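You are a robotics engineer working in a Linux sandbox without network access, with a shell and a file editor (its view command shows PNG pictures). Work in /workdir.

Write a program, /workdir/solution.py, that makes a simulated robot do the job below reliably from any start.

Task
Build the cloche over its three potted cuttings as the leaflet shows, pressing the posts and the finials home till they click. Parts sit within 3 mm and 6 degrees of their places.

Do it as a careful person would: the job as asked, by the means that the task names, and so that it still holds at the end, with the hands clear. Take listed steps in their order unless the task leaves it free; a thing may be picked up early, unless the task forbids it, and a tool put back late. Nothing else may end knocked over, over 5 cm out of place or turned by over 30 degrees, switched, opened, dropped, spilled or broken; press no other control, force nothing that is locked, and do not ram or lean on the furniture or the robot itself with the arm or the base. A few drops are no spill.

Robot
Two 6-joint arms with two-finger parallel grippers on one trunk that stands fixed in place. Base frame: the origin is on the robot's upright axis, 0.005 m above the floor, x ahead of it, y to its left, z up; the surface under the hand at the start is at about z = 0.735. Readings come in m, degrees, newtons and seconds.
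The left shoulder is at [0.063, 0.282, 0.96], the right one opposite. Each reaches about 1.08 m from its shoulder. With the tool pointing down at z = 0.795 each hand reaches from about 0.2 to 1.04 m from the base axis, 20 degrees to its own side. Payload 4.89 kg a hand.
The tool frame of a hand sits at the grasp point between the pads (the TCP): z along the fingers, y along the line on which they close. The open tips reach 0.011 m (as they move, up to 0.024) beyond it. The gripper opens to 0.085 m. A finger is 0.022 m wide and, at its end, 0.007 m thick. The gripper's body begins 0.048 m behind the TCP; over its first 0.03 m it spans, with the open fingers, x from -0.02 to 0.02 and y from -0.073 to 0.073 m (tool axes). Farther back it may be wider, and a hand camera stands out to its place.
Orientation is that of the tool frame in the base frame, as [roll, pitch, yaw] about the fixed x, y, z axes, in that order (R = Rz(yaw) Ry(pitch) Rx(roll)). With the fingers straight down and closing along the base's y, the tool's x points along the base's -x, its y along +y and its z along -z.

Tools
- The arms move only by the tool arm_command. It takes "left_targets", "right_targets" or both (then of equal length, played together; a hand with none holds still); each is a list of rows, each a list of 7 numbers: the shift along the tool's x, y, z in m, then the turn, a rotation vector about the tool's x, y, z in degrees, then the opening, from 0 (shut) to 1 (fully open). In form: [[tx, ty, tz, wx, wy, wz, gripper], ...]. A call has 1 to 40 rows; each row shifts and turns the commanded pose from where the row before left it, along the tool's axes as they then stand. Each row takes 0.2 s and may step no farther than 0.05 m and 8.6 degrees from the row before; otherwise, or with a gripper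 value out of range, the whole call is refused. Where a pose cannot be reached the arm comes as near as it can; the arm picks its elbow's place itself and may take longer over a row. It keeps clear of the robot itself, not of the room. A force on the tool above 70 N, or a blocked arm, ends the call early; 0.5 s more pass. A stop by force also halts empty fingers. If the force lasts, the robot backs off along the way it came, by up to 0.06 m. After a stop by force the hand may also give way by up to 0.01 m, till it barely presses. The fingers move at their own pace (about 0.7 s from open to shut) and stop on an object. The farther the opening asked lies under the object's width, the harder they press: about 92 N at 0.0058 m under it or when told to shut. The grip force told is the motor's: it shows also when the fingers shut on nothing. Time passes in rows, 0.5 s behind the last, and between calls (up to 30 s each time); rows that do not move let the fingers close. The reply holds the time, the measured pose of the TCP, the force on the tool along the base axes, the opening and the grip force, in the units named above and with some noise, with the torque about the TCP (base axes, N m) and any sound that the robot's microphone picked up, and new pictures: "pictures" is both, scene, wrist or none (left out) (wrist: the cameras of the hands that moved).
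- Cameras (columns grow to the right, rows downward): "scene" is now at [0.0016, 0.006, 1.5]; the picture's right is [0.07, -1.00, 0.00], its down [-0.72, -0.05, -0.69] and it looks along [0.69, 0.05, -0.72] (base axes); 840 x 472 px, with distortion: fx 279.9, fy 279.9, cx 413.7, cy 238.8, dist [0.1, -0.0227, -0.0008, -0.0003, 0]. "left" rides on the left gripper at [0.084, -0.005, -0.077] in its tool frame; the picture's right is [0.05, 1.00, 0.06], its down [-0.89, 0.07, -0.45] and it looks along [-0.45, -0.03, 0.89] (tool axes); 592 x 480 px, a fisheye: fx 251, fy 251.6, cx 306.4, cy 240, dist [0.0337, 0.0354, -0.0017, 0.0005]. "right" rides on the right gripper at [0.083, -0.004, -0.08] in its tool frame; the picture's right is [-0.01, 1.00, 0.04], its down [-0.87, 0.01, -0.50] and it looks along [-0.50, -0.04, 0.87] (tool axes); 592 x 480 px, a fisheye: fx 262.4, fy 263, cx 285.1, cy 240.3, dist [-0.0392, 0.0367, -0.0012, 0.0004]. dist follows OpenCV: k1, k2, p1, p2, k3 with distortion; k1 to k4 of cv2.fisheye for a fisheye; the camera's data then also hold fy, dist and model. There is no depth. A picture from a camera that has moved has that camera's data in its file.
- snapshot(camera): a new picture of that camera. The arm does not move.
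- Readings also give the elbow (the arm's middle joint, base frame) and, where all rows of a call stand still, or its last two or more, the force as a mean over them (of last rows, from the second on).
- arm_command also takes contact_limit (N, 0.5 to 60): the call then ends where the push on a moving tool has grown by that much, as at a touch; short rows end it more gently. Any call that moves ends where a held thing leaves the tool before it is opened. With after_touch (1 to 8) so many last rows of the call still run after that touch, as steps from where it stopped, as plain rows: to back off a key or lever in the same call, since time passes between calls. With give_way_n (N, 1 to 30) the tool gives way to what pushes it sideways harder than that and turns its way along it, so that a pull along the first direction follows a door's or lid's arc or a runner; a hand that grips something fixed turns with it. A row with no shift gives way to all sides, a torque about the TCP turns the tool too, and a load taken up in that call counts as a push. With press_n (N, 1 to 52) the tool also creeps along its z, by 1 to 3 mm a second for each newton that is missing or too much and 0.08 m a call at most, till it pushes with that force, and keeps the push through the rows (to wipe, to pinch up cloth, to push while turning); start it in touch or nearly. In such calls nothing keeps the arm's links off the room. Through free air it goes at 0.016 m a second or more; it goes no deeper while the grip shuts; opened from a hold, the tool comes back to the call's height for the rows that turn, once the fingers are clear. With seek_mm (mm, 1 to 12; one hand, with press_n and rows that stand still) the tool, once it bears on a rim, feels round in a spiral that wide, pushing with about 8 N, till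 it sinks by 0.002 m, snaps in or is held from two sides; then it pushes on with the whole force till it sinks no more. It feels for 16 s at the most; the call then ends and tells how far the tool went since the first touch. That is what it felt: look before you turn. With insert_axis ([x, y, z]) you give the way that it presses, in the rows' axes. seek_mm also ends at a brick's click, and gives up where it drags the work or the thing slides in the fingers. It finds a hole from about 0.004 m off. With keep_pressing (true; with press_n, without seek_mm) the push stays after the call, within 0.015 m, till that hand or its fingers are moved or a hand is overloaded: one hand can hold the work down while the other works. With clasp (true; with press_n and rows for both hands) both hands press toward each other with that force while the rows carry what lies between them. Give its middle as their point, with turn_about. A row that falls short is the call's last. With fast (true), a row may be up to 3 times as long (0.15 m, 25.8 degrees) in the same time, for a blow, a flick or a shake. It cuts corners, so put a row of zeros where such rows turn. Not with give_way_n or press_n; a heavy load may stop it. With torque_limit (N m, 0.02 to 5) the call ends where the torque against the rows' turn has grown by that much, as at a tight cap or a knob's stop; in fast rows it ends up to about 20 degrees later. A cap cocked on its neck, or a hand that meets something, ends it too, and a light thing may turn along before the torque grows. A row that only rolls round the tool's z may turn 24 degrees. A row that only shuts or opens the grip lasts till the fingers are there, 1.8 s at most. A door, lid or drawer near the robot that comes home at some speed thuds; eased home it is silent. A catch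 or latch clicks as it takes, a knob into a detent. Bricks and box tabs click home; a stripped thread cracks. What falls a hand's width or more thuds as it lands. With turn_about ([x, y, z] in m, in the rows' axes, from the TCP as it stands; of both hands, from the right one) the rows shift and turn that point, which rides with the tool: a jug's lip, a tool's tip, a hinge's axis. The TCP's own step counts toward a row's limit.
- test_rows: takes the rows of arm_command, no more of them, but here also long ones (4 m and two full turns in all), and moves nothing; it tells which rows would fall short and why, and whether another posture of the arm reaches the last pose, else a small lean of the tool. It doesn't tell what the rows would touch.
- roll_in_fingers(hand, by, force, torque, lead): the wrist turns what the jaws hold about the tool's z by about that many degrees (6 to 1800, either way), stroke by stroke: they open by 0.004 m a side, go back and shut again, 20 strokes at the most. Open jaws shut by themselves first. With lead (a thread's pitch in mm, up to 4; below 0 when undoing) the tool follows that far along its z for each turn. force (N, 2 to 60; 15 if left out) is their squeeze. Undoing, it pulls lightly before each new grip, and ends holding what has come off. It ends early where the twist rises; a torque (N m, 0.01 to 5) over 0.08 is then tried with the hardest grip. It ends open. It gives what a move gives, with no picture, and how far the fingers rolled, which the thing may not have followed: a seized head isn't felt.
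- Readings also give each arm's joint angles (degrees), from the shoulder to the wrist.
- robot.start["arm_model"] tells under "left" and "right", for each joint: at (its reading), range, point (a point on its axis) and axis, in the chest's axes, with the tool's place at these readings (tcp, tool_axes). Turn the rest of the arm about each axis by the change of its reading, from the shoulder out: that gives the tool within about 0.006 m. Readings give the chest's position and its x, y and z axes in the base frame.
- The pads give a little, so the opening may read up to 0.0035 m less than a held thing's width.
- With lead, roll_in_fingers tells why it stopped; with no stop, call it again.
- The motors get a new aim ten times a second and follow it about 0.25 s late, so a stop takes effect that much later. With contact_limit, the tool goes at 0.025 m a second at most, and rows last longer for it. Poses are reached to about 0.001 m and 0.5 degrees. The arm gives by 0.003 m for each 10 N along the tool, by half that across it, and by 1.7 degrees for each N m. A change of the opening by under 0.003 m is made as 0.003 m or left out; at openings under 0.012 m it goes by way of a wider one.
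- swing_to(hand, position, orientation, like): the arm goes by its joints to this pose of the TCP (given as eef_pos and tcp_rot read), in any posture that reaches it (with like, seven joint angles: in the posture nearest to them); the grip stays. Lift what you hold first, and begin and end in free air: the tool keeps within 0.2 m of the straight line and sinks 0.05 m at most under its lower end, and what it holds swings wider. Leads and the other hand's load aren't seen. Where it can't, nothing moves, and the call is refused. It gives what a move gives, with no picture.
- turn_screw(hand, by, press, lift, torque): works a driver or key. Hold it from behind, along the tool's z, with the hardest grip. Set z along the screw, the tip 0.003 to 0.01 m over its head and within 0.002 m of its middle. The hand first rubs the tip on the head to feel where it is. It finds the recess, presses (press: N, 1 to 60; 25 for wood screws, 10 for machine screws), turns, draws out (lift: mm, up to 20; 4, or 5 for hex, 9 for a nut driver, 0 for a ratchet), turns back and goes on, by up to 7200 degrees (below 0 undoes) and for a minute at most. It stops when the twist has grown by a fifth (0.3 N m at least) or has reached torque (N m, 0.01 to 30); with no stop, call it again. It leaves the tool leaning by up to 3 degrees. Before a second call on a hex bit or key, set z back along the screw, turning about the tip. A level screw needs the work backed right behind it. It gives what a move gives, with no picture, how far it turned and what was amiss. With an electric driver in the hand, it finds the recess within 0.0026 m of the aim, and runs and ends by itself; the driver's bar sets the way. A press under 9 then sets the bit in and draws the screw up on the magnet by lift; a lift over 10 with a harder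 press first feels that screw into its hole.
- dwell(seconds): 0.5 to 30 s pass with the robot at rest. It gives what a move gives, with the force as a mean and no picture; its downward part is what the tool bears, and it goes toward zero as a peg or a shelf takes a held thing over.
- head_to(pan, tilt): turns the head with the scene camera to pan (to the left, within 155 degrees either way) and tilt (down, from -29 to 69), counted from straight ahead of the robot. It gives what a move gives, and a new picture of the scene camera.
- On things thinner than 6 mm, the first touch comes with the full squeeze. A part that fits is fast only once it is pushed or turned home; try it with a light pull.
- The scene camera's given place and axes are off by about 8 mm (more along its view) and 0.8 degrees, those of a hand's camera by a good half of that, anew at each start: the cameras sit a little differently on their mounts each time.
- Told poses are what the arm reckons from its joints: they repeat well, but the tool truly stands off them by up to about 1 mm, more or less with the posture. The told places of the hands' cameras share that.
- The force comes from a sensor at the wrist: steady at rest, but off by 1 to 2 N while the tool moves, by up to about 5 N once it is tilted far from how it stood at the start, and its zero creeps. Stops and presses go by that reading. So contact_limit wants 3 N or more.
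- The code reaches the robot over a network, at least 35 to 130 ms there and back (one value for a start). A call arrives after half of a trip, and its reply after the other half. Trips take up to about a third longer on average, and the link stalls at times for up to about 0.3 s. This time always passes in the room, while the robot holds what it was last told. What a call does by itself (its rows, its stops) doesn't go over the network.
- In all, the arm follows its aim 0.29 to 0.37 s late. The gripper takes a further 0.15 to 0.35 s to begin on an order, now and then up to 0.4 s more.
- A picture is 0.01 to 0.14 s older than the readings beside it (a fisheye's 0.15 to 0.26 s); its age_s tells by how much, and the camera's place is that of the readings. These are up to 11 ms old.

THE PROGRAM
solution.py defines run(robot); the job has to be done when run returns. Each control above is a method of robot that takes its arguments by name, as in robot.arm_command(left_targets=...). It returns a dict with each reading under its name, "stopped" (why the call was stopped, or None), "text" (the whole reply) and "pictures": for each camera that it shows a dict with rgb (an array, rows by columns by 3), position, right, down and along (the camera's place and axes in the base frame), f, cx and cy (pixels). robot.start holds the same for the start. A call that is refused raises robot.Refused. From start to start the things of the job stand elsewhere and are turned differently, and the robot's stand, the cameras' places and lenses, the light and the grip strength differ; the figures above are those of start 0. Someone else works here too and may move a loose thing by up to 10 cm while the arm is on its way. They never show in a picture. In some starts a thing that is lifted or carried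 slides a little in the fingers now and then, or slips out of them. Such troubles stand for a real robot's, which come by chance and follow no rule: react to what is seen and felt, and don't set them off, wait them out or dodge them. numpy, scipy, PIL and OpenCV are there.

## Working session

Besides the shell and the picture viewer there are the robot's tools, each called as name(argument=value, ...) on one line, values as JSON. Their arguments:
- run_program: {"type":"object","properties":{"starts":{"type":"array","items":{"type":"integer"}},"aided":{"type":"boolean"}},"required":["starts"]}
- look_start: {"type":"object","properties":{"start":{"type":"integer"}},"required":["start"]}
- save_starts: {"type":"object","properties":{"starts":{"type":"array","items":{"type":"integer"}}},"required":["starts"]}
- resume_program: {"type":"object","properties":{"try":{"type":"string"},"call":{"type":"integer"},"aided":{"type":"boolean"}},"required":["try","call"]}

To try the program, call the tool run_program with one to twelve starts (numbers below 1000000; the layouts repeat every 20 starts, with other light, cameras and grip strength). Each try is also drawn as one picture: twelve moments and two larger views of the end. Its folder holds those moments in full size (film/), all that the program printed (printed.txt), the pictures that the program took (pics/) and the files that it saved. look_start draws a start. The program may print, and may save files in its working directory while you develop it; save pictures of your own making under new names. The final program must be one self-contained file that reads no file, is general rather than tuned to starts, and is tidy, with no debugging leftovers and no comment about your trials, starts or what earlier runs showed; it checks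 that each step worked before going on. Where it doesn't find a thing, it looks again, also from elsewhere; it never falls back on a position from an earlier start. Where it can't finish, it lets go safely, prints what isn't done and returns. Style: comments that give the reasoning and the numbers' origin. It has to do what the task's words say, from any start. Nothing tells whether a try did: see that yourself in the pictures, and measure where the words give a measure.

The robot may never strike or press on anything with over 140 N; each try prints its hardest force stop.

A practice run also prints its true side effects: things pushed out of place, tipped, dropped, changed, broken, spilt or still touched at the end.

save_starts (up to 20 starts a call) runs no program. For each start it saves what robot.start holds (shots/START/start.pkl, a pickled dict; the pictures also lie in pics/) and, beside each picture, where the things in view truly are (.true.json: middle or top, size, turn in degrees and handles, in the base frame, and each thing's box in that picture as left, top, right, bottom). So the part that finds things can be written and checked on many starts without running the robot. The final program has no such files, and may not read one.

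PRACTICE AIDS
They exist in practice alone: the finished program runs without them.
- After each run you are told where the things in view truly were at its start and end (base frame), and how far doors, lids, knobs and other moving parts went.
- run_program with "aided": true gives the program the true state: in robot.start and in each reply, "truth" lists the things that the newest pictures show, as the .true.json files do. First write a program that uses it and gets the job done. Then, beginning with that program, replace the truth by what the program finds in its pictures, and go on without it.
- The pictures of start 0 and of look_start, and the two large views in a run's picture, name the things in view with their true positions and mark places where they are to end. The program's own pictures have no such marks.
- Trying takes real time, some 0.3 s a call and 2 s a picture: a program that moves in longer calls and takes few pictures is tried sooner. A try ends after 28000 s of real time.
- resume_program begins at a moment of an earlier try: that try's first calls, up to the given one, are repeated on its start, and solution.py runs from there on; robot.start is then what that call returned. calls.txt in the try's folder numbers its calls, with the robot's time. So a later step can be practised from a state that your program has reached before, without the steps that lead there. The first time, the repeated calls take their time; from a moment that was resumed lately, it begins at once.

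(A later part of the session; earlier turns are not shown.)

```bash
cd /workdir && cat src/a_motion.py src/b_model.py
```

```text
import cv2
import numpy as np
from numpy.linalg import inv, norm
from scipy import ndimage
from scipy.optimize import least_squares
from scipy.spatial import ConvexHull
from scipy.spatial.transform import Rotation

MM = 0.001
UP = np.array([0.0, 0.0, 1.0])


class Setback(Exception):
    """A step did not work out, but may be tried again."""


class GiveUp(Exception):
    """The job cannot be carried on."""


# ---------------------------------------------------------------------------
# Poses: 4 x 4 matrices, in metres and degrees
# ---------------------------------------------------------------------------

def unit(v):
    return v / (norm(v, axis=-1, keepdims=True) + 1e-12)


def make_pose(place=(0, 0, 0), axes=np.eye(3)):
    pose = np.eye(4)
    pose[:3, :3], pose[:3, 3] = axes, place
    return pose


def shift(x=0.0, y=0.0, z=0.0):
    return make_pose((x, y, z))


def turn(x=0.0, y=0.0, z=0.0):
    """The turn with this rotation vector."""
    return make_pose(axes=cv2.Rodrigues(np.radians([x, y, z]))[0])


def turn_vector(pose):
    return Rotation.from_matrix(pose[:3, :3]).as_rotvec(degrees=True)


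def apply(pose, points):
    return np.asarray(points) @ pose[:3, :3].T + pose[:3, 3]


def bearing(v):
    return np.degrees(np.arctan2(v[1], v[0]))


def angle_between(a, b):
    return np.degrees(np.arctan2(norm(np.cross(a, b)), np.dot(a, b)))


def distance(a, b):
    return norm(a[:3, 3] - b[:3, 3])


FINGERS_DOWN = turn(y=180)


def tool_axes(yaw=0.0, lean=0.0):
    """Fingers down and the camera behind them; a lean points the fingers ahead."""
    return turn(z=yaw) @ turn(y=-lean) @ FINGERS_DOWN


# ---------------------------------------------------------------------------
# The arms
# ---------------------------------------------------------------------------

FULL_OPENING = 0.085
MAX_STRETCH = 0.803     # shoulder to wrist; the links add up to 0.817, the arm stops 10 mm short
MAX_ROLL = 170          # the last joint's range is 175 degrees either way
ROW_STEP, ROW_TURN, MAX_ROWS = 0.045, 8.2, 40      # just inside the limits of arm_command
GIVE_ALONG, GIVE_ACROSS = 0.3 * MM, 0.15 * MM      # how far the arm gives for each newton
TOUCH = 4.0             # N; the force reading is off by up to 2 N while the tool moves


def tip_reach(opening):
    """How far the fingertips stand beyond the TCP: 24 mm shut, 11 mm open, on an arc."""
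    return 0.024 - 0.013 * (opening / FULL_OPENING) ** 2.8


class Hand:
    """One arm with its gripper: its readings, what it can reach, and its moves."""

    def __init__(self, robot, side):
        self.robot, self.side = robot, side
        self.sign = 1 if side == "left" else -1
        model = robot.start["arm_model"][side]
        self.shoulder = np.add(robot.start["chest position"], model["point"][0])
        self.mount = np.zeros(6)        # correction of the camera's told place, see View
        self.sounds = []
        self.read(robot.start)
        self.aim = self.pose            # the commanded pose, from which the rows step on
        self.opening = min(self.width, FULL_OPENING)

    def read(self, reply):
        axes = Rotation.from_euler("xyz", reply[self.side + "_tcp_rot"], degrees=True)
        self.pose = make_pose(reply[self.side + "_eef_pos"], axes.as_matrix())
        self.width = reply[self.side + "_width"]
        self.squeeze = reply[self.side + "_grip_force"]
        self.force = np.array(reply.get(self.side + "_mean force",
                                        reply[self.side + "_wrist_force"]))
        self.torque = np.array(reply[self.side + "_torque"])
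        if reply.get("heard"):
            self.sounds.append(str(reply["heard"]))

    def wrist(self, place, along):
        """The wrist's two joint centres and two axes, for a TCP and a finger direction.

        From arm_model: the last two axes cross 0.242 m behind the TCP and 0.134 m
        beside the arm's plane, and the axis before them lies 0.1 m farther back.
        """
        outer = place - 0.242 * along
        out = outer - self.shoulder
        swing = np.arctan2(out[1], out[0]) + self.sign * np.arcsin(min(1, 0.134 / norm(out[:2])))
        across = np.array([-np.sin(swing), np.cos(swing), 0.0])
        link = unit(np.cross(along, across))
        return outer, outer - 0.1 * link, across, link

    def posture(self, pose):
        """The arm's stretch, the wrist's sideways bend and its roll at this pose."""
        _, inner, across, link = self.wrist(pose[:3, 3], pose[:3, 2])
        roll = bearing([-pose[:3, 0] @ link, pose[:3, 1] @ link])
        return norm(inner - self.shoulder), angle_between(pose[:3, 2], across) - 90, roll

    def drawn_in(self, pose, stretch=MAX_STRETCH):
        """This pose, moved level towards the shoulder till it is within reach."""
        for _ in range(4):
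            excess = self.posture(pose)[0] - stretch
            if excess <= 0:
                break
            pose = shift(*(excess * unit(self.shoulder[:2] - pose[:2, 3]))) @ pose
        return pose

    def spheres(self, pose, opening):
        """Centres and radii of balls that fill the fingers, the body, the camera and the wrist."""
        half, tip = opening / 2, tip_reach(opening)
        balls = [(0, 0, z, 0.04) for z in np.arange(-0.125, -0.25, -0.03)]
        balls += [(0, 0, -0.07, 0.025), (-0.04, 0, -0.1, 0.024),
                  (0.05, 0, -0.115, 0.015), (0.086, -0.003, -0.097, 0.022)]
        for s in (-1, 1):
            for x in (-0.0065, 0.0065):
                balls += [(x, s * (half + 0.004), tip - 0.004, 0.005),
                          (x, s * (half + 0.008), tip - 0.014, 0.007),
                          (x, s * (half + 0.008), tip - 0.028, 0.007),
                          (1.5 * x, s * (half + 0.008), tip - 0.046, 0.01),
                          (1.5 * x, s * (half + 0.025), tip - 0.05, 0.01),
                          (1.5 * x, s * (half * 0.6 + 0.04), tip - 0.072, 0.012),
                          (1.5 * x, s * (half * 0.2 + 0.056), tip - 0.094, 0.012)]
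        balls = np.array(balls)
        outer, inner, across, _ = self.wrist(pose[:3, 3], pose[:3, 2])
        links = [outer, (outer + inner) / 2] + [inner + self.sign * d * across
                                                for d in (0, 0.065, 0.13)]
        return (np.vstack([apply(pose, balls[:, :3]), links]),
                np.r_[balls[:, 3], np.full(len(links), 0.06)])

    def line(self, start, end, step):
        """Poses along a straight line; the wrist rolls the way that keeps it within its range."""
        rolls = self.posture(start)[2], self.posture(end)[2]
        count = max(1, int(np.ceil(distance(start, end) / step)))
        while True:
            poses = [start]
            for t in np.arange(1, count) / count:
                mixed = (1 - t) * start + t * end
                place, along = mixed[:3, 3], unit(mixed[:3, 2])
                link = self.wrist(place, along)[3]
                axes = np.column_stack([-link, np.cross(link, along), along])
                poses.append(make_pose(place, axes) @ turn(z=(1 - t) * rolls[0] + t * rolls[1]))
            poses.append(end)
            worst = max(norm(turn_vector(inv(a) @ b)) for a, b in zip(poses, poses[1:]))
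            if worst <= ROW_TURN:
                return poses[1:]
            count = max(count + 1, int(count * worst / ROW_TURN))

    def play(self, poses, **options):
        """Runs through these poses, a row each; returns why it was stopped, or None."""
        for first in range(0, len(poses), MAX_ROWS):
            path = [self.aim] + poses[first:first + MAX_ROWS]
            steps = [inv(a) @ b for a, b in zip(path, path[1:])]
            rows = [np.r_[s[:3, 3], turn_vector(s), self.opening / FULL_OPENING].tolist()
                    for s in steps]
            reply = self.robot.arm_command(**{self.side + "_targets": rows}, **options)
            self.read(reply)
            if reply["stopped"]:
                self.aim = self.stopping_place(path)
                return reply["stopped"]
            self.aim = path[-1]
        return None

    def stopping_place(self, path):
        """After a stop the commanded pose lies on the path, as far along as the tool got."""
        places = [a @ turn(*(t * turn_vector(inv(a) @ b))) + shift(*(t * (b - a)[:3, 3])) - shift()
                  for a, b in zip(path, path[1:])
                  for t in [np.clip((self.pose - a)[:3, 3] @ (b - a)[:3, 3]
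                                    / (distance(a, b) ** 2 + 1e-12), 0, 1)]]
        nearest = min(places, key=lambda place: distance(place, self.pose))
        return nearest if self.is_at(nearest) else self.pose

    def is_at(self, pose):
        """Whether the tool is at this pose, but for the play of the joints."""
        return distance(pose, self.pose) < 2 * MM and norm(turn_vector(inv(pose) @ self.pose)) < 1

    def move(self, *corners, step=ROW_STEP, rest=0, **options):
        """Straight moves through these poses, with a still row at each corner to keep it sharp."""
        poses = [self.aim]
        for corner in corners:
            poses += self.line(poses[-1], corner, step) + [corner]
        return self.play(poses[1:-1] + [poses[-1]] * rest, **options)

    def settle(self, pose, points, within):
        """Brings these points of the tool's frame to within so much of their level places.

        Each joint sticks a little short of its aim or beyond it, by chance, and ignores
        small corrections. So the tool backs off and comes anew till it happens to be close.
        """
        self.move(pose)
        for attempt in range(12):
            miss = norm((apply(self.pose, points) - apply(pose, points))[:, :2], axis=1).max()
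            if miss < within * (1 + attempt / 12):
                break
            # A miss that keeps coming back is no chance, so a share of each one is corrected.
            error = inv(self.aim) @ self.pose
            self.aim = self.aim @ shift(*(0.3 * error[:3, 3])) @ turn(*(0.3 * turn_vector(error)))
            side = (-1) ** attempt
            away = shift(0, side * 2.5 * MM, 4 * MM) @ pose @ turn(0.6 * side, 0.6, side)
            self.play([away, away, pose])

    def sink(self, depth, step, limit=TOUCH):
        """Goes down by this much or till the tool touches something; tells whether it did."""
        return self.move(shift(z=-depth) @ self.aim, step=step, contact_limit=limit) is not None

    def tare(self):
        """Takes the sensor's zero, in free air and with whatever the hand holds."""
        self.play([self.aim] * 3)
        self.zero = self.force, self.torque

    def push(self):
        return self.force - self.zero[0]

    def twist(self, point):
        """The torque on the tool about the upright through this point."""
        return (self.torque - self.zero[1] + np.cross(self.pose[:3, 3] - point, self.push()))[2]

    def relax(self):
        """Takes the load off the arm by aiming where the tool is."""
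        self.move(make_pose(self.pose[:3, 3], self.aim[:3, :3]), step=8 * MM)

    def grips(self, width):
        """Whether the fingers press on something this wide; the pads give by up to 1 mm."""
        return self.squeeze > 3 and abs(self.width - width) < 2.5 * MM

    def set_opening(self, opening):
        self.opening = float(np.clip(opening, 0, FULL_OPENING))
        self.play([self.aim])


# ---------------------------------------------------------------------------
# The kit. Sizes are in mm, measured on the parts; all of them share one scale.
# A part's origin is the middle of its foot, its x runs along it and its z up.
# ---------------------------------------------------------------------------

CORNERS = [(1, 1), (-1, 1), (-1, -1), (1, -1)]
BASE_LENGTH, BASE_WIDTH, BASE_TOP = 202.0, 144.9, 24.7
SOCKET_X, SOCKET_Y = 85.9, 57.3
SOCKETS = [(a * SOCKET_X, b * SOCKET_Y) for a, b in CORNERS]
WELL_PITCH, WELL_FLOOR = 49.4, 7.5
POST_WIDTH, TENON, POST_SHOULDER, POST_LENGTH = 19.0, 15.2, 119.7, 131.5
PANE_LENGTHS, PANE_THICKNESS, PANE_HEIGHT = {"short pane": 104.8, "long pane": 162.1}, 4.1, 103.1
FRAME_FOOT = BASE_TOP - TENON + POST_SHOULDER
FRAME_BAR, FRAME_HEIGHT, ROOF_LIP = 20.8, 13.4, 6.2
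ROOF_FOOT = FRAME_FOOT + FRAME_HEIGHT - ROOF_LIP
RIDGE_TOP, RIDGE_PIN_X, RIDGE_PIN = 58.1, 76.3, 9.5
FINIAL_RADIUS, FINIAL_LENGTH = 7.65, 29.7
POST_PITCH, POST_FLOOR = 47.7, 6.9      # in their stand
PANE_PITCH, PANE_FLOOR = 34.1, 7.8
COVERS = ("roof", "frame")              # the parts that hide all under them, from the top


def block(length, width, low, high, x=0.0, y=0.0):
    return [(x + a * length / 2, y + b * width / 2, z) for a, b in CORNERS for z in (low, high)]


def ring(radius, z, x=0.0, y=0.0, sides=20):
    return [(x + radius * np.cos(a), y + radius * np.sin(a), z)
            for a in np.arange(sides) * 2 * np.pi / sides]


class Solid:
    """A convex piece of a part."""

    def __init__(self, stuff, corners):
        self.stuff, self.corners = stuff, corners
        self.hull = ConvexHull(corners)
        self.planes = np.unique(self.hull.equations.round(7), axis=0)
        self.middle = (corners.max(0) + corners.min(0)) / 2
        self.half = (corners.max(0) - corners.min(0)) / 2

    def distance(self, points):
        """A close lower bound of the distance to these points; below 0 inside."""
        to_faces = (points @ self.planes[:, :3].T + self.planes[:, 3]).max(-1)
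        to_box = norm(np.maximum(abs(points - self.middle) - self.half, 0), axis=-1)
        return np.where(to_box > 0, np.maximum(to_faces, to_box), to_faces)

    def hides(self, eye, points):
        """Which of these points lie behind the solid."""
        near = self.planes[:, :3] @ eye + self.planes[:, 3]
        far = points @ self.planes[:, :3].T + self.planes[:, 3]
        crossing = near / (near - far + 1e-15)
        entry = np.where(near > far, crossing, 0).max(1, initial=0)
        return entry < np.where(near > far, 1, crossing).min(1, initial=1)

    def edges(self):
        """The ends of each edge, and the normals of the two faces that meet in it."""
        normals = self.hull.equations[:, :3]
        for face, neighbours in enumerate(self.hull.neighbors):
            for across, other in enumerate(neighbours):
                if other > face and normals[face] @ normals[other] < 0.9999:
                    ends = self.corners[np.delete(self.hull.simplices[face], across)]
                    yield ends[0], ends[1], normals[face], normals[other]


def edge_samples(solids, markings):
    """Points along a part's edges, each with the edge's direction and its faces' normals."""
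    edges = [edge for solid in solids if solid.stuff not in ("leaf", "glass")
             for edge in solid.edges() if norm(edge[1] - edge[0]) > 0.5 * MM]
    edges += [(a, b, *[UP if a[2] else -UP] * 2)
              for line in markings for a, b in zip(line, np.roll(line, -1, 0))]
    samples = []
    for a, b, left, right in edges:
        # Short edges tell as much about a pose as long ones, so they are sampled more densely.
        count = max(1, round(0.6 * (norm(b - a) / MM) ** 0.7))
        samples += [(a + (b - a) * (i + 1) / (count + 1), unit(b - a), left, right)
                    for i in range(count)]
    samples = np.array(samples)
    points, _, left, right = samples.transpose(1, 0, 2)
    covered = [solid.distance(points + (one - other / 2) * 0.2 * MM) < 0
               for solid in solids for one, other in ((left, right), (right, left))]
    return samples[~np.any(covered, 0)]


def kit_solids():
    """Each part as convex pieces. Leaves and the roof's glass hide things but have no edges."""
    ribs = [block(6.7, 6.7, TENON, POST_SHOULDER, a * 6.05, b * 6.05) for a, b in CORNERS]
    post = ribs + [block(7.6, 7.6, TENON, POST_SHOULDER), block(10.9, 10.9, 0, TENON),
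                   ring(2.9, POST_SHOULDER, sides=10) + ring(2.9, 128.2, sides=10)
                   + ring(1.3, POST_LENGTH, sides=10)]
    frame = [bar for s in (-1, 1) for bar in (
        block(2 * SOCKET_X + FRAME_BAR, FRAME_BAR, 0, FRAME_HEIGHT, y=s * SOCKET_Y),
        block(FRAME_BAR, 2 * SOCKET_Y + FRAME_BAR, 0, FRAME_HEIGHT, x=s * SOCKET_X))]
    rafters = [block(3.4, 0.1, 9.7, 12.7, x, s * 59) + block(3.4, 0.1, 48.5, 51.5, x, s * 8)
               for x in (-86.2, -29.8, 29.8, 86.2) for s in (-1, 1)]
    roof = rafters + [block(179, 121.7, ROOF_LIP, 12.8), block(179, 17.1, 49.3, RIDGE_TOP),
                      block(64, 11, RIDGE_TOP, 76.5)]
    pins = [ring(2.5, RIDGE_TOP, x, sides=10) + ring(2.5, RIDGE_TOP + RIDGE_PIN, x, sides=10)
            for x in (-RIDGE_PIN_X, RIDGE_PIN_X)]
    return {
        "base": {"paint": [block(BASE_LENGTH, BASE_WIDTH, 0, BASE_TOP)]},
        "pot": {"clay": [ring(13.7, 0) + ring(18.9, 33) + ring(20.2, 46.8)],
                "leaf": [ring(17, 46.8, sides=10) + ring(19, 70, sides=10) + ring(12, 85, sides=10)]},
        "post": {"steel": post},
        **{name: {"acrylic": [block(length, PANE_THICKNESS, 0, PANE_HEIGHT)]}
           for name, length in PANE_LENGTHS.items()},
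        "frame": {"paint": frame},
        "roof": {"paint": roof, "steel": pins,
                 "glass": [block(168, 116, 7, 8) + block(168, 15, 46, 47)]},
        "finial": {"brass": [ring(7.3, 0) + ring(7.3, 18.5) + ring(0.8, FINIAL_LENGTH)]},
        "post stand": {"wood": [block(200, 46, 0, 21.5)]},
        "pane stand": {"wood": [block(95, 137.5, 0, 28.2)]},
    }


def kit_markings():
    """The rims of the holes in the parts' tops and feet."""
    return {"base": [block(12.5, 12.5, BASE_TOP, BASE_TOP, x, y)[::2] for x, y in SOCKETS]
            + [ring(17.1, BASE_TOP, i * WELL_PITCH) for i in (-1, 0, 1)],
            "frame": [ring(3.9, FRAME_HEIGHT, x, y, sides=10) for x, y in SOCKETS],
            "finial": [ring(3.6, 0, sides=14)]}


LYING = shift(-12 * MM, 0, FINIAL_RADIUS * MM) @ turn(y=90)     # a finial, its tip towards x
NOWHERE = shift(z=-10)      # where a part is put that has not been found


def lying_grip(yaw, lean):
    """A grip on a lying finial, with the hand leaning over its tip (below 0: over its foot).

    The lower corner of the 22 mm wide pads is 2 mm off the table. Leaning over the tip, the
    other corner is 2 mm short of the foot, so that it clears the table once the finial stands.
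    """
    along, rise = 11 * np.cos(np.radians(lean)), 11 * abs(np.sin(np.radians(lean)))
    return (shift(x=(FINIAL_RADIUS - 2 - rise) * MM, z=(2 + along if lean >= 0 else 8 + along) * MM)
            @ turn(y=-90) @ tool_axes(0, -lean) @ shift(z=-tip_reach(0)) @ turn(z=yaw))


def grips_at(height, beyond, leans, y=0.0):
    """Grips from above on a point that lies this far beyond the TCP, with these leans."""
    return [shift(0, y * MM, height * MM) @ tool_axes(0, lean) @ shift(z=-beyond * MM)
            for lean in leans]


class Kind:
    """What the parts of one name have in common.

    turns: in how many ways round it looks the same. width: where it is gripped.
    room: by how much more the fingers open. squeeze: by how much less they shut.
    grips: poses of the tool on it. seats: its poses on the base.
    lift: how far it rises before it is free. depth: how far it sinks into its seat.
    feet: the points that have to find their way in. play: by how much they may miss.
    """

    def __init__(self, name, scale, turns=2, width=0, room=18, squeeze=None, grips=(),
                 seats=(), lift=10, depth=0, feet=((0, 0, 0),), play=0.4, clicks=False):
        def scaled(pose):
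            return make_pose(pose[:3, 3] * scale, pose[:3, :3])

        size = scale * MM
        self.name, self.clicks = name, clicks
        self.solids = [Solid(stuff, np.array(corners) * size)
                       for stuff, pieces in kit_solids()[name].items() for corners in pieces]
        self.edges = edge_samples(self.solids, [np.array(line) * size
                                                for line in kit_markings().get(name, [])])
        self.corners = np.vstack([solid.corners for solid in self.solids])
        self.turns = [turn(z=360 * i / turns) for i in range(turns)]
        self.width, self.opening = width * size, width * size + room * MM
        self.shut = 0.0 if squeeze is None else self.width - squeeze * MM
        self.grips = [way @ scaled(grip) for way in self.turns for grip in grips]
        self.seats = [shift(x * size, y * size, z * size) @ turn(z=yaw) for x, y, z, yaw in seats]
        self.lift, self.depth, self.play = lift * size, depth * size, play * MM
        self.feet = np.array(feet) * size


def make_kit(scale):
    pane = dict(width=4.15, grips=grips_at(PANE_HEIGHT - 12, 10, (0, 8, 16)), lift=26,
                depth=FRAME_FOOT - BASE_TOP, play=0.35)
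    handling = {
        # 4 mm of squeeze are some 30 N, on the pot's rim alone; with under 2 mm the jaws hunt.
        "pot": dict(turns=24, width=40.2, room=16.5, squeeze=4, depth=BASE_TOP - WELL_FLOOR,
                    grips=grips_at(39, 11, (0, 10, 20, 30, 40)), play=1.0,
                    seats=[(i * WELL_PITCH, 0, WELL_FLOOR, 0) for i in (-1, 0, 1)]),
        "post": dict(turns=4, width=19, room=14, grips=grips_at(100, 11, (0, 10, 20)), lift=20,
                     seats=[(x, y, BASE_TOP - TENON, 0) for x, y in SOCKETS], depth=TENON,
                     play=0.5, clicks=True),
        "short pane": dict(pane, seats=[(s * SOCKET_X, 0, BASE_TOP, 90) for s in (-1, 1)],
                           feet=[(s * 52, 0, 0) for s in (-1, 1)]),
        "long pane": dict(pane, seats=[(0, s * SOCKET_Y, BASE_TOP, 0) for s in (-1, 1)],
                          feet=[(s * 81, 0, 0) for s in (-1, 1)]),
        "frame": dict(width=20.9, grips=grips_at(2, 24, (0,), y=SOCKET_Y), play=0.7,
                      seats=[(0, 0, FRAME_FOOT, 0)], depth=POST_LENGTH - POST_SHOULDER,
                      feet=[(x, y, 0) for x, y in SOCKETS]),
        "roof": dict(width=11.4, grips=grips_at(69, 17, (0, 10, 20)), depth=ROOF_LIP,
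                     seats=[(0, 0, ROOF_FOOT, 0)], feet=[(s * 74, 0, 0) for s in (-1, 1)]),
        "finial": dict(turns=24, width=2 * FINIAL_RADIUS, room=14, grips=grips_at(4, 24, (0,)),
                       seats=[(s * RIDGE_PIN_X, 0, ROOF_FOOT + RIDGE_TOP, 0) for s in (-1, 1)],
                       depth=RIDGE_PIN, clicks=True),
    }
    return {name: Kind(name, scale, **handling.get(name, {})) for name in kit_solids()}


class Part:
    """One thing. Its pose is kept relative to what carries it: a hand, a stand or the base."""

    def __init__(self, kind, local, carrier=None):
        self.kind, self.name = kind, kind.name
        self.local, self.carrier = local, carrier
        self.haunts = []    # (pose, carrier): where it may be if it is lost from the hand

    @property
    def pose(self):
        return self.local if self.carrier is None else self.carrier.pose @ self.local

    def put(self, pose, carrier=None):
        self.carrier = carrier
        self.local = pose if carrier is None else inv(carrier.pose) @ pose

    def is_found(self):
        return self.pose[2, 3] > 0

    def is_upright(self):
        return self.pose[2, 2] > 0.7

    def middle(self):
        return apply(self.pose, UP * self.kind.corners[:, 2].max() / 2)

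    def corners(self):
        return apply(self.pose, self.kind.corners)

    def clearance(self, centres, radii):
        """The least gap between this part and some balls."""
        points = apply(inv(self.pose), centres)
        return min((solid.distance(points) - radii).min() for solid in self.kind.solids)
```

```bash
cd /workdir && cat src/d_job.py | head -420
```

```text
# ---------------------------------------------------------------------------
# The job
# ---------------------------------------------------------------------------

STEPS = ("pot", "post", "short pane", "long pane", "frame", "roof", "finial")   # the leaflet's
HEADROOM = 0.04         # under whatever travels over the table; a load may slide by 20 mm
HOVER = 0.03            # over the mouth of a seat
LOOK_HEIGHT = 0.065     # over a grip: the part is then in full view ahead of the fingertips
SIDE_PUSH = 2.5         # N; more than friction gives under a light touch
MAX_PRESS = 58          # N; a push fit takes up to 49 N, and the arm stops at 70 N
EASY_STRETCH = 0.78     # shoulder to wrist, with some reach to spare
AWKWARD = 13            # cost; standing a finial up comes to 9.5 at its best
PATIENCE = 5            # setbacks in a row before the job is given up


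def excess(value, allowed):
    return max(0.0, value - allowed)


class Builder:
    def __init__(self, robot):
        self.hands = [Hand(robot, "left"), Hand(robot, "right")]
        self.world = World(robot, self.hands)
        self.may_slide = True       # the base is moved once at most, and only if need be

    # Planning ---------------------------------------------------------------

    def cost(self, hand, pose, part, rise):
        """How awkward it is to handle a part at this pose and so much above; inf if impossible."""
        stretch, bend, roll = hand.posture(shift(z=rise) @ pose)
        if stretch > MAX_STRETCH or abs(roll) > MAX_ROLL or abs(bend) > 60:
            return np.inf
        centres, radii = hand.spheres(pose, part.kind.opening)
        gap = min(0.03, (centres[:, 2] - radii)[radii > 0.009].min() - self.world.table,
                  *(other.clearance(centres, radii) for other in self.world.others(part)
                    if distance(other.pose, pose) < 0.55))
        if gap < 0:
            return np.inf
        # The leaflet and the plants behind the kit and the fence beside the table are not
        # modelled, so the hand had better stay between the kit and the robot.
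        astray = (excess((centres[:, 0] + radii).max(), self.world.far_edge - 0.03)
                  + excess((abs(centres[:, 1]) + radii).max(), 0.7)
                  + excess(-hand.sign * pose[1, 3], 0.2))
        return (0.02 / (gap + 0.002) + (excess(stretch, 0.76) + excess(0.3, stretch)) / 0.02
                + excess(abs(roll), 90) / 100 + abs(bend) / 60 + astray / 0.03
                + angle_between(pose[:3, 2], -UP) / 12)

    def stretch(self, hand, part):
        return min(hand.posture(shift(z=part.kind.lift) @ part.pose @ grip)[0]
                   for grip in part.kind.grips)

    def plan(self, part, goals, grips=None):
        """The best (cost, hand, grip, goal) to take a part to one of these poses."""
        kind = part.kind
        picks = [(self.cost(hand, part.pose @ grip, part, kind.lift), hand, grip)
                 for hand in self.hands for grip in grips or kind.grips]
        best, known = (np.inf, None, None, None), {}
        for first, hand, grip in sorted(picks, key=lambda pick: pick[0]):
            if first >= best[0]:
                break
            for goal in goals:
                key = hand.side, tuple((goal @ grip).round(4).flat)
                if key not in known:
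                    known[key] = self.cost(hand, goal @ grip, part, kind.depth + 0.01)
                if first + known[key] < best[0]:
                    best = first + known[key], hand, grip, goal
        return best

    def free_seats(self, kind):
        """The seats on the base that are still empty, in all their ways round."""
        taken = [part.local for part in self.world.built() if part.kind is kind]
        return [seat @ way for seat in kind.seats for way in kind.turns
                if all(distance(seat, other) > 0.01 for other in taken)]

    def plan_seat(self, part):
        return self.plan(part, [self.world.base.pose @ seat for seat in self.free_seats(part.kind)])

    # Moving about -----------------------------------------------------------

    def go(self, hand, *corners, **options):
        """A move through free air."""
        stopped = hand.move(*corners, rest=1, **options)
        if not hand.is_at(hand.aim):
            hand.aim = hand.pose
        if stopped:
            raise Setback(f"the {hand.side} arm was stopped: {stopped}")

    def fly(self, hand, goal):
        """Goes up, over everything on the way, and down to this pose."""
        load = self.world.load(hand)
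        hang, sweep = 0.03, 0.11
        if load is not None:
            corners = apply(load.local, load.kind.corners)
            hang = max(hang, *((-corners @ pose[2, :3]).max() for pose in (hand.aim, goal)))
            sweep = max(sweep, norm(corners, axis=1).max() + 0.02)
        sweep += 0.3 * max(norm(pose[:2, 2]) for pose in (hand.aim, goal))      # a leaning wrist
        way = np.linspace(hand.aim[:2, 3], goal[:2, 3], 20)
        height = self.world.top_near(way, sweep) + hang + HEADROOM
        corners = [shift(z=0.01) @ hand.aim]
        if norm(way[0] - way[-1]) > 0.015 or norm(turn_vector(inv(hand.aim) @ goal)) > 10:
            ends = [hand.drawn_in(shift(z=excess(height, pose[2, 3])) @ pose)
                    for pose in (corners[0], goal)]
            corners = ends if norm((ends[0] - corners[0])[:2, 3]) < MM else corners + ends
        self.go(hand, *[corner for corner in corners if distance(corner, goal) > 3 * MM], goal)

    def park(self, hand):
        """Takes a hand back to its own side, out of the other's way."""
        home = shift(0.36, hand.sign * 0.43, self.world.table + 0.34) @ tool_axes()
        if distance(hand.aim, home) > 0.02:
            self.fly(hand, home)

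    def travel(self, hand, goal):
        for other in self.hands:
            if other is not hand:
                self.park(other)
        self.fly(hand, goal)

    # Looking ----------------------------------------------------------------

    def view_from(self, hand, pose):
        hand.opening = FULL_OPENING
        self.travel(hand, hand.drawn_in(pose, EASY_STRETCH))
        return self.world.look(hand)

    def overview(self, attempt):
        """Pictures of the whole table from above; each attempt looks from other places."""
        ahead, out, yaw = [(0, 0, 0), (0.1, 0.13, 25), (-0.1, 0.07, -25)][attempt % 3]
        return [self.view_from(hand, shift(x + ahead, (y + out) * hand.sign, self.world.table + 0.3)
                               @ tool_axes(yaw * hand.sign))
                for hand in self.hands
                for x, y in ((0.58, 0.36), (0.84, 0.34), (0.8, 0.06), (0.58, 0.06))]

    def views_over(self, hand, place):
        """Two close pictures of a place, with the camera on either side of it."""
        above = shift(*place + 0.11 * UP) @ tool_axes(bearing(place - hand.shoulder))
        return [self.view_from(hand, above @ turn(z=yaw)) for yaw in (-80, 80)]

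    def views_of_base(self):
        """Pictures of the base from all round, with the camera a quarter of a metre off."""
        middle, views = self.world.base.middle(), []
        for hand in self.hands[::-1]:
            for yaw, lean, tilt in ((0, 25, 0), (-100, 0, 0), (-50, 10, 20), (50, 10, -20),
                                    (100, 0, 0), (155, 0, 0)):
                axes = (tool_axes(bearing(middle - hand.shoulder) + yaw * hand.sign, lean)
                        @ turn(x=tilt * hand.sign))
                views.append(self.view_from(hand, shift(*middle) @ axes
                                            @ shift(-0.01 if lean else -0.07, 0, -0.195)))
        return views

    def survey(self):
        """Measures the base, and by it the cameras; then finds the rest of the kit."""
        world = self.world
        for attempt in range(3):
            views = self.overview(attempt)
            for pose in Plan(views, world.table, 1.0).candidates(world.base, [world.base])[:1 + attempt]:
                world.base.put(pose)
                if world.measure(self.views_of_base()):
                    world.take_stock(views)
                    for again in (1, 2):
                        if world.missing():
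                            world.take_stock(self.overview(attempt + again))
                    return world.mark_out()
        raise GiveUp("the base is not to be found")

    # Taking and setting parts -----------------------------------------------

    def pick(self, part, planner):
        """Takes a part as planner(part) says; returns the hand and the part's goal."""
        kind, world = part.kind, self.world
        for _ in range(3):
            _, hand, grip, goal = planner(part)
            if hand is None:
                raise Setback(f"no hand can take the {part.name} to its place")
            hand.opening, planned = max(kind.opening, 0.06), part.pose
            self.travel(hand, hand.drawn_in(shift(z=LOOK_HEIGHT) @ planned @ grip))
            if not world.locate(part, [world.look(hand)]):
                raise Setback(f"the {part.name} is not where it was")
            if norm(turn_vector(inv(planned) @ part.pose)) < 15:
                break
        else:
            raise Setback(f"it is unclear how the {part.name} lies")
        target = part.pose @ grip
        hand.opening = kind.opening
        self.go(hand, hand.drawn_in(shift(z=0.05) @ target), step=5 * MM)
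        hand.move(target, step=4 * MM, contact_limit=5)
        if distance(hand.pose, target) > 3 * MM:
            raise Setback(f"the fingers met something on their way to the {part.name}")
        hand.set_opening(kind.shut)
        if not hand.grips(kind.width):
            width = hand.width
            hand.set_opening(max(kind.opening, width + 0.01))
            raise Setback(f"the fingers shut to {width / MM:.1f} mm on the {part.name}")
        # The pads centre the part and square it to themselves; the rest stays as it was.
        off = inv(hand.pose) @ target
        stand, part.haunts = part.carrier, [(part.pose, part.carrier)]
        part.put(hand.pose @ shift(off[0, 3], 0, off[2, 3]) @ turn(y=turn_vector(off)[1]) @ inv(grip),
                 hand)
        world.note_grip(part, hand)
        if stand is not None and stand.name == "pane stand":
            self.slide_stand(hand, stand)
        self.go(hand, shift(z=kind.lift) @ hand.aim, step=10 * MM)
        return hand, goal

    def lower(self, hand, part, goal, depth):
        """Lowers the held part by feel into a seat of this depth; tells whether it got there.

        A push from the side means that it has found the opening, and the tool yields.
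        Without one it stands on a rim, and the tool circles, wider each time.
        """
        def height():
            return part.pose[2, 3] - goal[2, 3]

        hand.tare()
        radii = [3.0 * MM, 2.4 * MM, 1.8 * MM, 1.3 * MM, 0.8 * MM]
        for attempt in range(12):
            before = height()
            if not hand.sink(8 * MM, 1.5 * MM) and not hand.sink(excess(height(), 4 * MM), 5 * MM, 6):
                hand.sink(15 * MM, 1.5 * MM)
            dbg('touch', part.name, height() / MM)
            if not hand.grips(part.kind.width):
                raise Setback(f"the {part.name} has slipped out of the fingers")
            if height() > 3 * MM and attempt % 4 == 0:
                self.world.note_slide(part, self.world.look(hand))
            # A slide in the fingers that is too small to see makes a part seem to stop short.
            is_in = height() < min(0.6 * depth, 0.025) and before - height() < 3 * MM
            if height() < 3 * MM or is_in and attempt >= 2:
                return True
            level, middle = hand.aim, part.pose[:3, 3]
            bearing_down = shift(z=-2 * MM) @ level
            hand.move(bearing_down, rest=2)
            before = height()
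            dbg('  bear', before / MM, hand.push(), hand.twist(middle))
            if norm(hand.push()[:2]) < SIDE_PUSH:
                if not radii:
                    break
                radius = radii.pop()
                circles = [shift(*middle + radius * np.array([np.cos(a), np.sin(a), 0]))
                           @ turn(z=0.4 * radius / MM * np.sin(1.5 * a)) @ shift(*-middle)
                           @ bearing_down for a in np.arange(1, 17) * np.pi / 4]
                hand.play(circles + circles[-1:] * 2)
                dbg('  wiggle', radius / MM, height() / MM, hand.push(), hand.twist(middle))
                if before - height() < 0.8 * MM and norm(hand.push()[:2]) < 2 * SIDE_PUSH:
                    hand.move(shift(z=MM) @ level)
                    continue
            push, twist = hand.push()[:2], hand.twist(middle)
            aside = push * GIVE_ACROSS + unit(push) * 0.5 * MM * (norm(push) > 1.5)
            yaw = np.clip(3 * twist, -0.5, 0.5) * (abs(twist) > 0.12)
            hand.move(shift(*aside, 2 * MM) @ shift(*middle) @ turn(z=yaw) @ shift(*-middle) @ hand.aim)
        hand.relax()
        return False

    def press(self, hand):
        """Pushes down harder and harder till the part clicks; tells whether it did."""
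        def clicked():
            return any(word in sound for sound in hand.sounds for word in ("snap", "click"))

        start = hand.pose
        for _ in range(14):
            push = hand.push()
            dbg('  push', push, (hand.pose - start)[:3, 3] / MM, hand.sounds)
            # A click is 1.3 mm deep; a tool that sinks twice as far is sliding along the part.
            if clicked() or push[2] > MAX_PRESS - 2 or (start - hand.pose)[2, 3] > 2.5 * MM:
                break
            # The arm does not give evenly; that shows as a push or a drift to the side.
            aside = push[:2] * GIVE_ACROSS + (start - hand.pose)[:2, 3]
            more = min(12, MAX_PRESS - push[2]) * GIVE_ALONG
            if hand.move(shift(*aside, -more) @ hand.aim, rest=2):
                break
        hand.relax()
        return clicked()

    def press_on_top(self, hand, part, goal):
        """Where the grip is too weak to press by, the shut fingers' ends press on the part's top.

        Tells whether it clicked. The hand ends up holding the part as before.
        """
        kind, held = part.kind, shift(z=(goal - part.pose)[2, 3]) @ hand.aim
        top = apply(held @ part.local, UP * (kind.corners[:, 2].max() + 8 * MM))
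        above = make_pose(top, held[:3, :3]) @ shift(z=-tip_reach(0))
        hand.set_opening(kind.opening)
        self.go(hand, above, step=10 * MM)
        hand.set_opening(0)
        hand.tare()
        has_clicked = hand.sink(11 * MM, 1.5 * MM) and self.press(hand)
        self.go(hand, above)
        hand.set_opening(kind.opening)
        hand.move(held, step=4 * MM, contact_limit=TOUCH)
        hand.set_opening(kind.shut)
        dbg('TOP', has_clicked, hand.width / MM)
        return has_clicked

    def set_in(self, hand, part, seat):
        """Takes the held part to its seat and puts it home; tells whether that worked."""
        kind, world = part.kind, self.world

        def tool_at(height):
            return hand.drawn_in(shift(z=kind.depth + height) @ world.base.pose @ seat
                                 @ inv(part.local), MAX_STRETCH + 3 * MM)

        self.travel(hand, tool_at(HOVER))
        view = world.look(hand)
        world.note_slide(part, view)
        if part.name not in COVERS and not world.locate(world.base, [view]):
            raise Setback("the cloche is not where it was")
        self.go(hand, shift(z=excess(hand.aim[2, 3], tool_at(HOVER)[2, 3])) @ tool_at(HOVER))
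        if hand.move(tool_at(3 * MM), step=4 * MM, contact_limit=TOUCH):
            self.go(hand, shift(z=4 * MM) @ hand.aim)
        else:
            hand.settle(tool_at(3 * MM), apply(part.local, kind.feet), kind.play)
        hand.sounds.clear()
        goal = world.base.pose @ seat
        part.haunts[1:] = [(goal, None if kind.clicks else world.base)]
        return (self.lower(hand, part, goal, kind.depth)
                and (not kind.clicks or self.press(hand) or self.press_on_top(hand, part, goal)))

    def let_go(self, hand, part, pose, carrier=None):
        hand.set_opening(part.kind.opening)
        part.put(pose, carrier)
        self.go(hand, hand.drawn_in(shift(z=LOOK_HEIGHT) @ hand.aim), step=20 * MM)

    def bring_down(self, hand, part, pose):
        """Takes the held part down to the table or into its stand; tells whether it got there."""
        self.travel(hand, hand.drawn_in(shift(z=part.kind.lift + HOVER) @ pose @ inv(part.local)))
        hand.move(shift(z=part.kind.lift) @ pose @ inv(part.local), step=4 * MM, contact_limit=TOUCH)
        is_down = self.lower(hand, part, pose, part.kind.lift)
        hand.relax()
        return is_down

    # Bringing things within reach -------------------------------------------

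    def base_way(self):
        """The poses of the shortest clear slide that brings the base's seats within easy reach."""
        world, base = self.world, self.world.base
        if not self.may_slide:
            return [base.pose]
        needs = {(part.kind, tuple(hand for hand in self.hands if self.stretch(hand, part) < 0.79)
                  if part.name != "finial" else ()) for part in world.loose()}

        def strain(pose):
            return max((min(hand.posture(shift(z=kind.depth) @ pose @ seat @ kind.grips[0])[0]
                            for hand in able or self.hands)
                        for kind, able in needs for seat in kind.seats), default=0)

        def way(x, y, yaw):
            return [shift(t * x, t * y) @ base.pose @ turn(z=t * yaw) for t in np.linspace(0, 1, 6)]

        def gaps(poses):
            """To each other thing, and to where the table may end. Finials can be moved aside."""
            rim = np.vstack([apply(pose, base.kind.edges[:, 0] * [1, 1, 0.4]) for pose in poses])
            return np.array([part.clearance(rim, 0) for part in world.others(base)
                             if part.carrier is None and part.name != "finial"]
                            + [0.035 - world.beyond_ground(rim)])

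        best, allowed = [base.pose], np.minimum(gaps([base.pose]), 0.025) - 3 * MM
        least = 10 * excess(strain(base.pose), EASY_STRETCH) - 0.05
        slides = np.mgrid[-0.2:0.001:0.01, -0.14:0.141:0.02, -24:25:12].reshape(3, -1).T
        for length, slide in sorted(zip(norm(slides * [1, 1, 0.003], axis=1), slides.tolist())):
            if length < least:
                poses = way(*slide)
                price = length + 10 * excess(strain(poses[-1]), EASY_STRETCH)
                if price < least and np.all(gaps(poses) >= allowed):
                    best, least = poses, price
        return best

    def slide_base(self, hand):
        """Draws the base nearer by the post that the hand has just clicked into it."""
        base, way = self.world.base, self.base_way()
        if len(way) > 1 and not self.crowding(way, 0.04):
            goal = way[-1] @ inv(base.pose) @ hand.aim
            dbg('OFFSET', (way[-1] - base.pose)[:2, 3] * 1e3, turn_vector(way[-1] @ inv(base.pose)))
            if abs(hand.posture(goal)[2]) < MAX_ROLL and hand.posture(goal)[0] < MAX_STRETCH:
                self.go(hand, *[pose @ inv(base.pose) @ hand.aim for pose in way[1:]], step=6 * MM)
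                hand.relax()
                base.put(way[-1])
                self.may_slide = False

    def slide_stand(self, hand, stand):
        """Draws a stand nearer by the part just gripped, if another in it is out of reach."""
        worst = max((self.stretch(hand, part) for part in self.world.loose() if part.carrier is stand),
                    default=0)
        if worst > MAX_STRETCH - 3 * MM:
            # Less than the 5 cm by which a thing counts as out of its place.
            start, way = hand.aim, min(worst - 0.792, 0.04)
            hand.move(shift(*(way * unit(hand.shoulder[:2] - start[:2, 3]))) @ start, step=3 * MM,
                      contact_limit=12)
            hand.relax()
            dbg('STAND', way / MM, (hand.pose - start)[:2, 3] / MM, hand.force)
            stand.put(shift(*(hand.pose - start)[:2, 3]) @ stand.pose)

    def crowding(self, poses, room):
        """The finials that would have less room than this beside the base at any of these poses."""
        return [part for part in self.world.loose() if part.name == "finial" and any(
            Part(self.world.base.kind, pose).clearance(part.middle()[None], room) < 0 for pose in poses)]

    def finial_places(self, finial, way):
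        """The free places, well off the base's way, from which a finial gets onto the roof best."""
        grip = finial.kind.grips[0]
        onward = [min(50, *(self.cost(hand, way[-1] @ seat @ grip, finial, HOVER)
                            for seat in self.free_seats(finial.kind))) for hand in self.hands]

        def price(place):
            return (min(self.cost(hand, place @ grip, finial, HOVER) + more
                        for hand, more in zip(self.hands, onward))
                    + excess(0.26, min(distance(place, pose) for pose in way)) / 0.01
                    + norm(place[:2, 3]) / 0.1)

        places = sorted(self.world.free_places(finial), key=price)[:6]
        return [place @ turn(z=yaw) for place in places for yaw in range(0, 360, 30)
                if price(place) < price(places[0]) + 3]

    def move_finial(self, finial, places, grips):
        hand, goal = self.pick(finial, lambda part: self.plan(part, places, grips))
        if not self.bring_down(hand, finial, goal):
            raise Setback("the finial does not come down on the table")
        self.let_go(hand, finial, goal)

    def lay_handy(self, finial, way):
        """Lays a finial where a hand has room to lean over it."""
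```

```bash
cd /workdir && sed -n 420,540p src/d_job.py; cat src/c_world.py
```

```text
        """Lays a finial where a hand has room to lean over it."""
        def price(pose):
            return min(self.cost(hand, pose @ lying_grip(180, 45), finial, LOOK_HEIGHT)
                       for hand in self.hands)

        places, grips = self.finial_places(finial, way), None
        if not finial.is_upright():
            places = sorted((place @ LYING for place in places), key=price)[:8]
            grips = [lying_grip(yaw, lean) for yaw in (0, 180) for lean in (-30, -15, 0, 15, 30)]
        self.move_finial(finial, places, grips)

    def stand_up(self, finial):
        """Stands a lying finial on the table, since only a grip from above can press it home."""
        way = [self.world.base.pose]
        places = self.finial_places(finial, way)
        grips = [lying_grip(yaw, lean) for yaw in (0, 180) for lean in (30, 45, 60)]
        dbg('finial cost', self.plan(finial, places, grips)[0])
        if self.plan(finial, places, grips)[0] < (np.inf if finial.haunts else AWKWARD):
            self.move_finial(finial, places, grips)
        else:
            self.lay_handy(finial, way)

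    # The steps --------------------------------------------------------------

    def install(self, part):
        world, base = self.world, self.world.base
        _, hand, _, goal = self.plan_seat(part)
        if part.name in COVERS and hand is not None:
            # It will hide its seat from the camera, so the hand looks at that first.
            if not world.locate(base, self.views_over(hand, goal[:3, 3])):
                raise Setback("the cloche is not where it was")
        hand, goal = self.pick(part, self.plan_seat)
        seat = inv(base.pose) @ goal
        if not any(self.set_in(hand, part, seat) for _ in range(1 if part.name in COVERS else 2)):
            raise Setback(f"the {part.name} does not go home")
        if part.name == "post":
            self.slide_base(hand)
        self.let_go(hand, part, base.pose @ seat, base)
        top = np.r_[part.pose[:2, 3], max(other.corners()[:, 2].max() for other in world.built())]
        if not (world.shows_seated(part, [world.look(hand)])
                or world.shows_seated(part, self.views_over(hand, top))):
            part.haunts = [(part.pose, base)]
            part.put(NOWHERE)
            raise Setback(f"the {part.name} does not show in its seat")

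    def put_back(self):
        """Frees the hands after a setback: what they still hold goes back where it came from."""
        for hand in self.hands:
            part = self.world.load(hand)
            hand.aim = hand.pose
            hand.play([hand.aim] * 3)
            if part is not None and hand.grips(part.kind.width):
                self.bring_down(hand, part, part.haunts[0][0])
                self.let_go(hand, part, *part.haunts[0])
            elif part is not None:
                self.let_go(hand, part, NOWHERE)

    def advance(self, name):
        """Does the next thing that this step of the leaflet needs."""
        parts = [part for part in self.world.loose() if part.name == name]
        if not parts or not self.world.base.is_found():
            raise Setback(f"the {'base' if parts else name} is not to be seen")
        ready = [part for part in parts if part.is_upright()]
        way = self.base_way() if name == "post" else []
        # Once the posts stand, the open gripper needs 75 mm beside them.
        crowded = [finial for finial in self.crowding(way, 0.075) if not finial.haunts]
        if crowded:
            self.lay_handy(crowded[0], way)
        elif ready:
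            self.install(min(ready, key=lambda part: self.plan_seat(part)[0]))
        else:
            self.stand_up(parts[0])

    def build(self):
        self.survey()
        setbacks, is_unsure = 0, False
        for name in STEPS:
            while self.free_seats(self.world.kit[name]):
                done = len(self.world.built())
                try:
                    if is_unsure:
                        self.put_back()
                        self.world.take_stock(self.overview(setbacks - 1))
                        is_unsure = False
                    else:
                        self.advance(name)
                except Setback as setback:
                    print(f"Setback: {setback}.")
                    setbacks, is_unsure = setbacks + 1, True
                    if setbacks > PATIENCE:
                        raise GiveUp(setback) from None
                if len(self.world.built()) > done:
                    setbacks = 0

    def finish(self):
        """Leaves the hands empty and clear of the work, and tells what is not done."""
        try:
            self.put_back()
            for hand in self.hands:
                self.park(hand)
        except Setback as setback:
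            print(f"The hands could not be cleared: {setback}.")
        left = [part.name for part in self.world.parts
                if part.kind.seats and part.carrier is not self.world.base]
        print("Not built in: " + ", ".join(sorted(left, key=STEPS.index)) + "." if left
              else "The cloche is built.")


def run(robot):
    builder = Builder(robot)
    try:
        builder.build()
    except (GiveUp, Setback, robot.Refused) as reason:
        print(f"Giving up: {reason}.")
    builder.finish()


# ---------------------------------------------------------------------------
# Keeping track of the parts
# ---------------------------------------------------------------------------

SEEN = 0.42     # agreement: a part in its place gives 0.45 to 0.85, the bare table 0.15 to 0.35


class World:
    """Where the parts are, as far as the cameras and the hands have told."""

    def __init__(self, robot, hands):
        self.robot, self.hands = robot, hands
        self.table = 0.74       # to within 15 mm, till the base has been measured
        self.unpack(1.0)

    def unpack(self, scale):
        """Lists the kit at this scale, with nothing found yet."""
        self.scale, self.kit = scale, make_kit(scale)
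        names = ["base", "post stand", "pane stand", "frame", "roof"] + 3 * ["pot"] + 2 * ["finial"]
        self.parts = [Part(self.kit[name], NOWHERE) for name in names]
        self.base, posts, panes = self.parts[:3]
        for slot, pane in zip(np.arange(4) - 1.5, np.repeat(list(PANE_LENGTHS), 2)):
            for name, place, stand in (("post", (slot * POST_PITCH, 0, POST_FLOOR), posts),
                                       (pane, (0, slot * PANE_PITCH, PANE_FLOOR), panes)):
                self.parts.append(Part(self.kit[name], shift(*np.multiply(place, scale * MM)), stand))

    def others(self, part=None):
        return [other for other in self.parts if other is not part and other.is_found()]

    def built(self):
        return [part for part in self.parts if part.carrier is self.base]

    def loose(self):
        return [part for part in self.others()
                if part.kind.seats and part.carrier not in (self.base, *self.hands)]

    def missing(self):
        return [part for part in self.parts if part.carrier is None and not part.is_found()]

    def load(self, hand):
        return next((part for part in self.parts if part.carrier is hand), None)

    def top_near(self, way, sweep):
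        """The height of what stands near a way; at least a post's, as things may have been moved."""
        corners = np.vstack([part.corners() for part in self.parts if part.carrier not in self.hands])
        near = norm(corners[:, None, :2] - way, axis=2).min(1) < sweep + 0.1
        return corners[near, 2].max(initial=self.table + 0.14)

    def mark_out(self):
        """Notes the ground that the kit takes up: that much is surely table."""
        corners = np.vstack([part.corners() for part in self.others()])[:, :2]
        self.borders, self.far_edge = ConvexHull(corners).equations, corners[:, 0].max()

    def beyond_ground(self, points):
        return (points[..., :2] @ self.borders[:, :2].T + self.borders[:, 2]).max()

    def free_places(self, part):
        """Places on the table with room all round."""
        places = plan_points(self.table + 0.01, 16).reshape(-1, 1, 3)
        return [shift(*place[0, :2], self.table) for place in places
                if self.beyond_ground(place) < -0.015
                and all(other.clearance(place, 0.04) > 0 for other in self.others(part))]

    # Looking ----------------------------------------------------------------

    def look(self, hand):
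        return View(self.robot.snapshot(camera=hand.side)["pictures"][hand.side], hand)

    def is_vacant(self, points, part, margin):
        return all(other.clearance(points, margin) > 0 for other in self.others(part))

    def variants(self, part, pose):
        """The ways in which a part may stand or lie at about this pose."""
        if part.name == "post":     # the stand's holes are round
            return [pose @ turn(z=yaw) for yaw in (0, -30, 30)]
        if part.name == "finial" and pose[2, 3] < self.table + 0.02:
            place = shift(*Part(part.kind, pose).middle()[:2], self.table)
            return [place] + [place @ turn(z=yaw) @ LYING for yaw in range(0, 360, 30)]
        return [pose]

    def best_fit(self, part, places, views, span):
        """Fits a part near each (pose, carrier) and leaves it at the best; tells if it was seen."""
        contents = [other for other in self.parts if other.carrier is part is not self.base]

        def state():
            return [(piece, piece.local, piece.carrier) for piece in [part] + contents]

        def restore(saved):
            for piece, local, carrier in saved:
                piece.local, piece.carrier = local, carrier

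        best, start = SEEN, state()
        winner = start
        for place, carrier in places:
            near = sorted(views, key=lambda view: distance(view.tool, place))[:4]
            for pose in self.variants(part, place):
                restore(start)
                part.put(pose, carrier)
                is_round = len(part.kind.turns) > 4 and part.is_upright()
                fit(part, near, self.others(), (span, span, 0, 0, 0, 0 if is_round else 16))
                for piece in contents:
                    self.locate(piece, near)
                # With a dozen turns to choose from, a lying pose fits a little better by chance.
                found = agreement(part, near, self.others()) - 0.05 * (not part.is_upright())
                if found > best and (part.name != "finial"
                                     or self.is_vacant(part.corners(), part, -3 * MM)):
                    best, winner = found, state()
        restore(winner)
        return best > SEEN

    def locate(self, part, views):
        """Corrects a part's pose by these views; tells whether it is still there."""
        return self.best_fit(part, [(part.pose, part.carrier)], views, 7 if part.is_upright() else 14)

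    def seek(self, part, plan):
        """Looks for a missing part where it was lost, and wherever the plan shows signs of it."""
        places = [place for place in plan.candidates(part, landmarks(part, self.parts))
                  if self.is_vacant(place[None, :3, 3] + 0.01 * UP, part, 5 * MM)]
        if part is self.base:
            places += [place @ turn(z=180) for place in places]
        # A small outline fits any clutter, so for small parts the clearest colour goes first.
        rounds = [[place] for place in places] if part.name in ("pot", "finial") else []
        for chosen in rounds or [places]:
            if self.best_fit(part, part.haunts + [(place, None) for place in chosen], plan.views, 9):
                self.locate(part, plan.views)
                break

    def take_stock(self, views):
        """Checks all that stands on the table, and seeks what is not surely where it was."""
        for part in self.others():
            if part.carrier is None and (part.name == "finial" or not self.locate(part, views)):
                part.put(NOWHERE)
        plan = Plan(views, self.table, self.scale)
        for part in self.missing():
            self.seek(part, plan)

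    def measure(self, views):
        """Takes the cameras' mounts, the table's height and the kit's scale from the base.

        Tells whether that worked, which it does only if this is the base and it lay still.
        """
        scale, pose = calibrate(self.base, views, self.hands), self.base.pose
        self.unpack(scale)
        self.base.put(pose)
        if np.percentile([agreement(self.base, [view], [self.base]) for view in views], 20) > SEEN:
            self.table = pose[2, 3]
            return True
        for hand in self.hands:
            hand.mount = np.zeros(6)
        self.unpack(1.0)
        return False

    def note_grip(self, part, hand):
        """Corrects a part's pose in the hand, so that the camera's errors cancel at its seat."""
        is_wide = len(part.kind.feet) > 1
        fit(part, [self.look(hand)], self.others(),
            (2 * is_wide, 1.5, 0, 0.7, 0, 1.5 * is_wide), hand.pose)

    def note_slide(self, part, view):
        """Sees whether the held part has slid down; one view tells that only where it is plain."""
        pose = part.pose
        level = shift(*view.tool[:3, 3]) @ turn(z=bearing(view.tool[:3, 1]) - 90)
        as_taken = fit(part, [view], self.others(), (1, 1, 1.5, 0, 1, 0), level)
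        part.put(shift(z=-13 * MM) @ pose, part.carrier)
        if fit(part, [view], self.others(), (1, 1, 11, 0, 1, 0), level) > max(SEEN, as_taken + 0.09):
            pose = shift(z=(part.pose - pose)[2, 3]) @ pose
        part.put(pose, part.carrier)

    def shows_seated(self, part, views):
        """Whether these views show a part on the base within the 3 mm that the job allows."""
        self.locate(self.base, views)
        seat = part.local
        found = fit(part, views, self.others(), (2.5, 2.5, 2.5, 0, 0, 0))
        part.local = seat
        return found > SEEN
```

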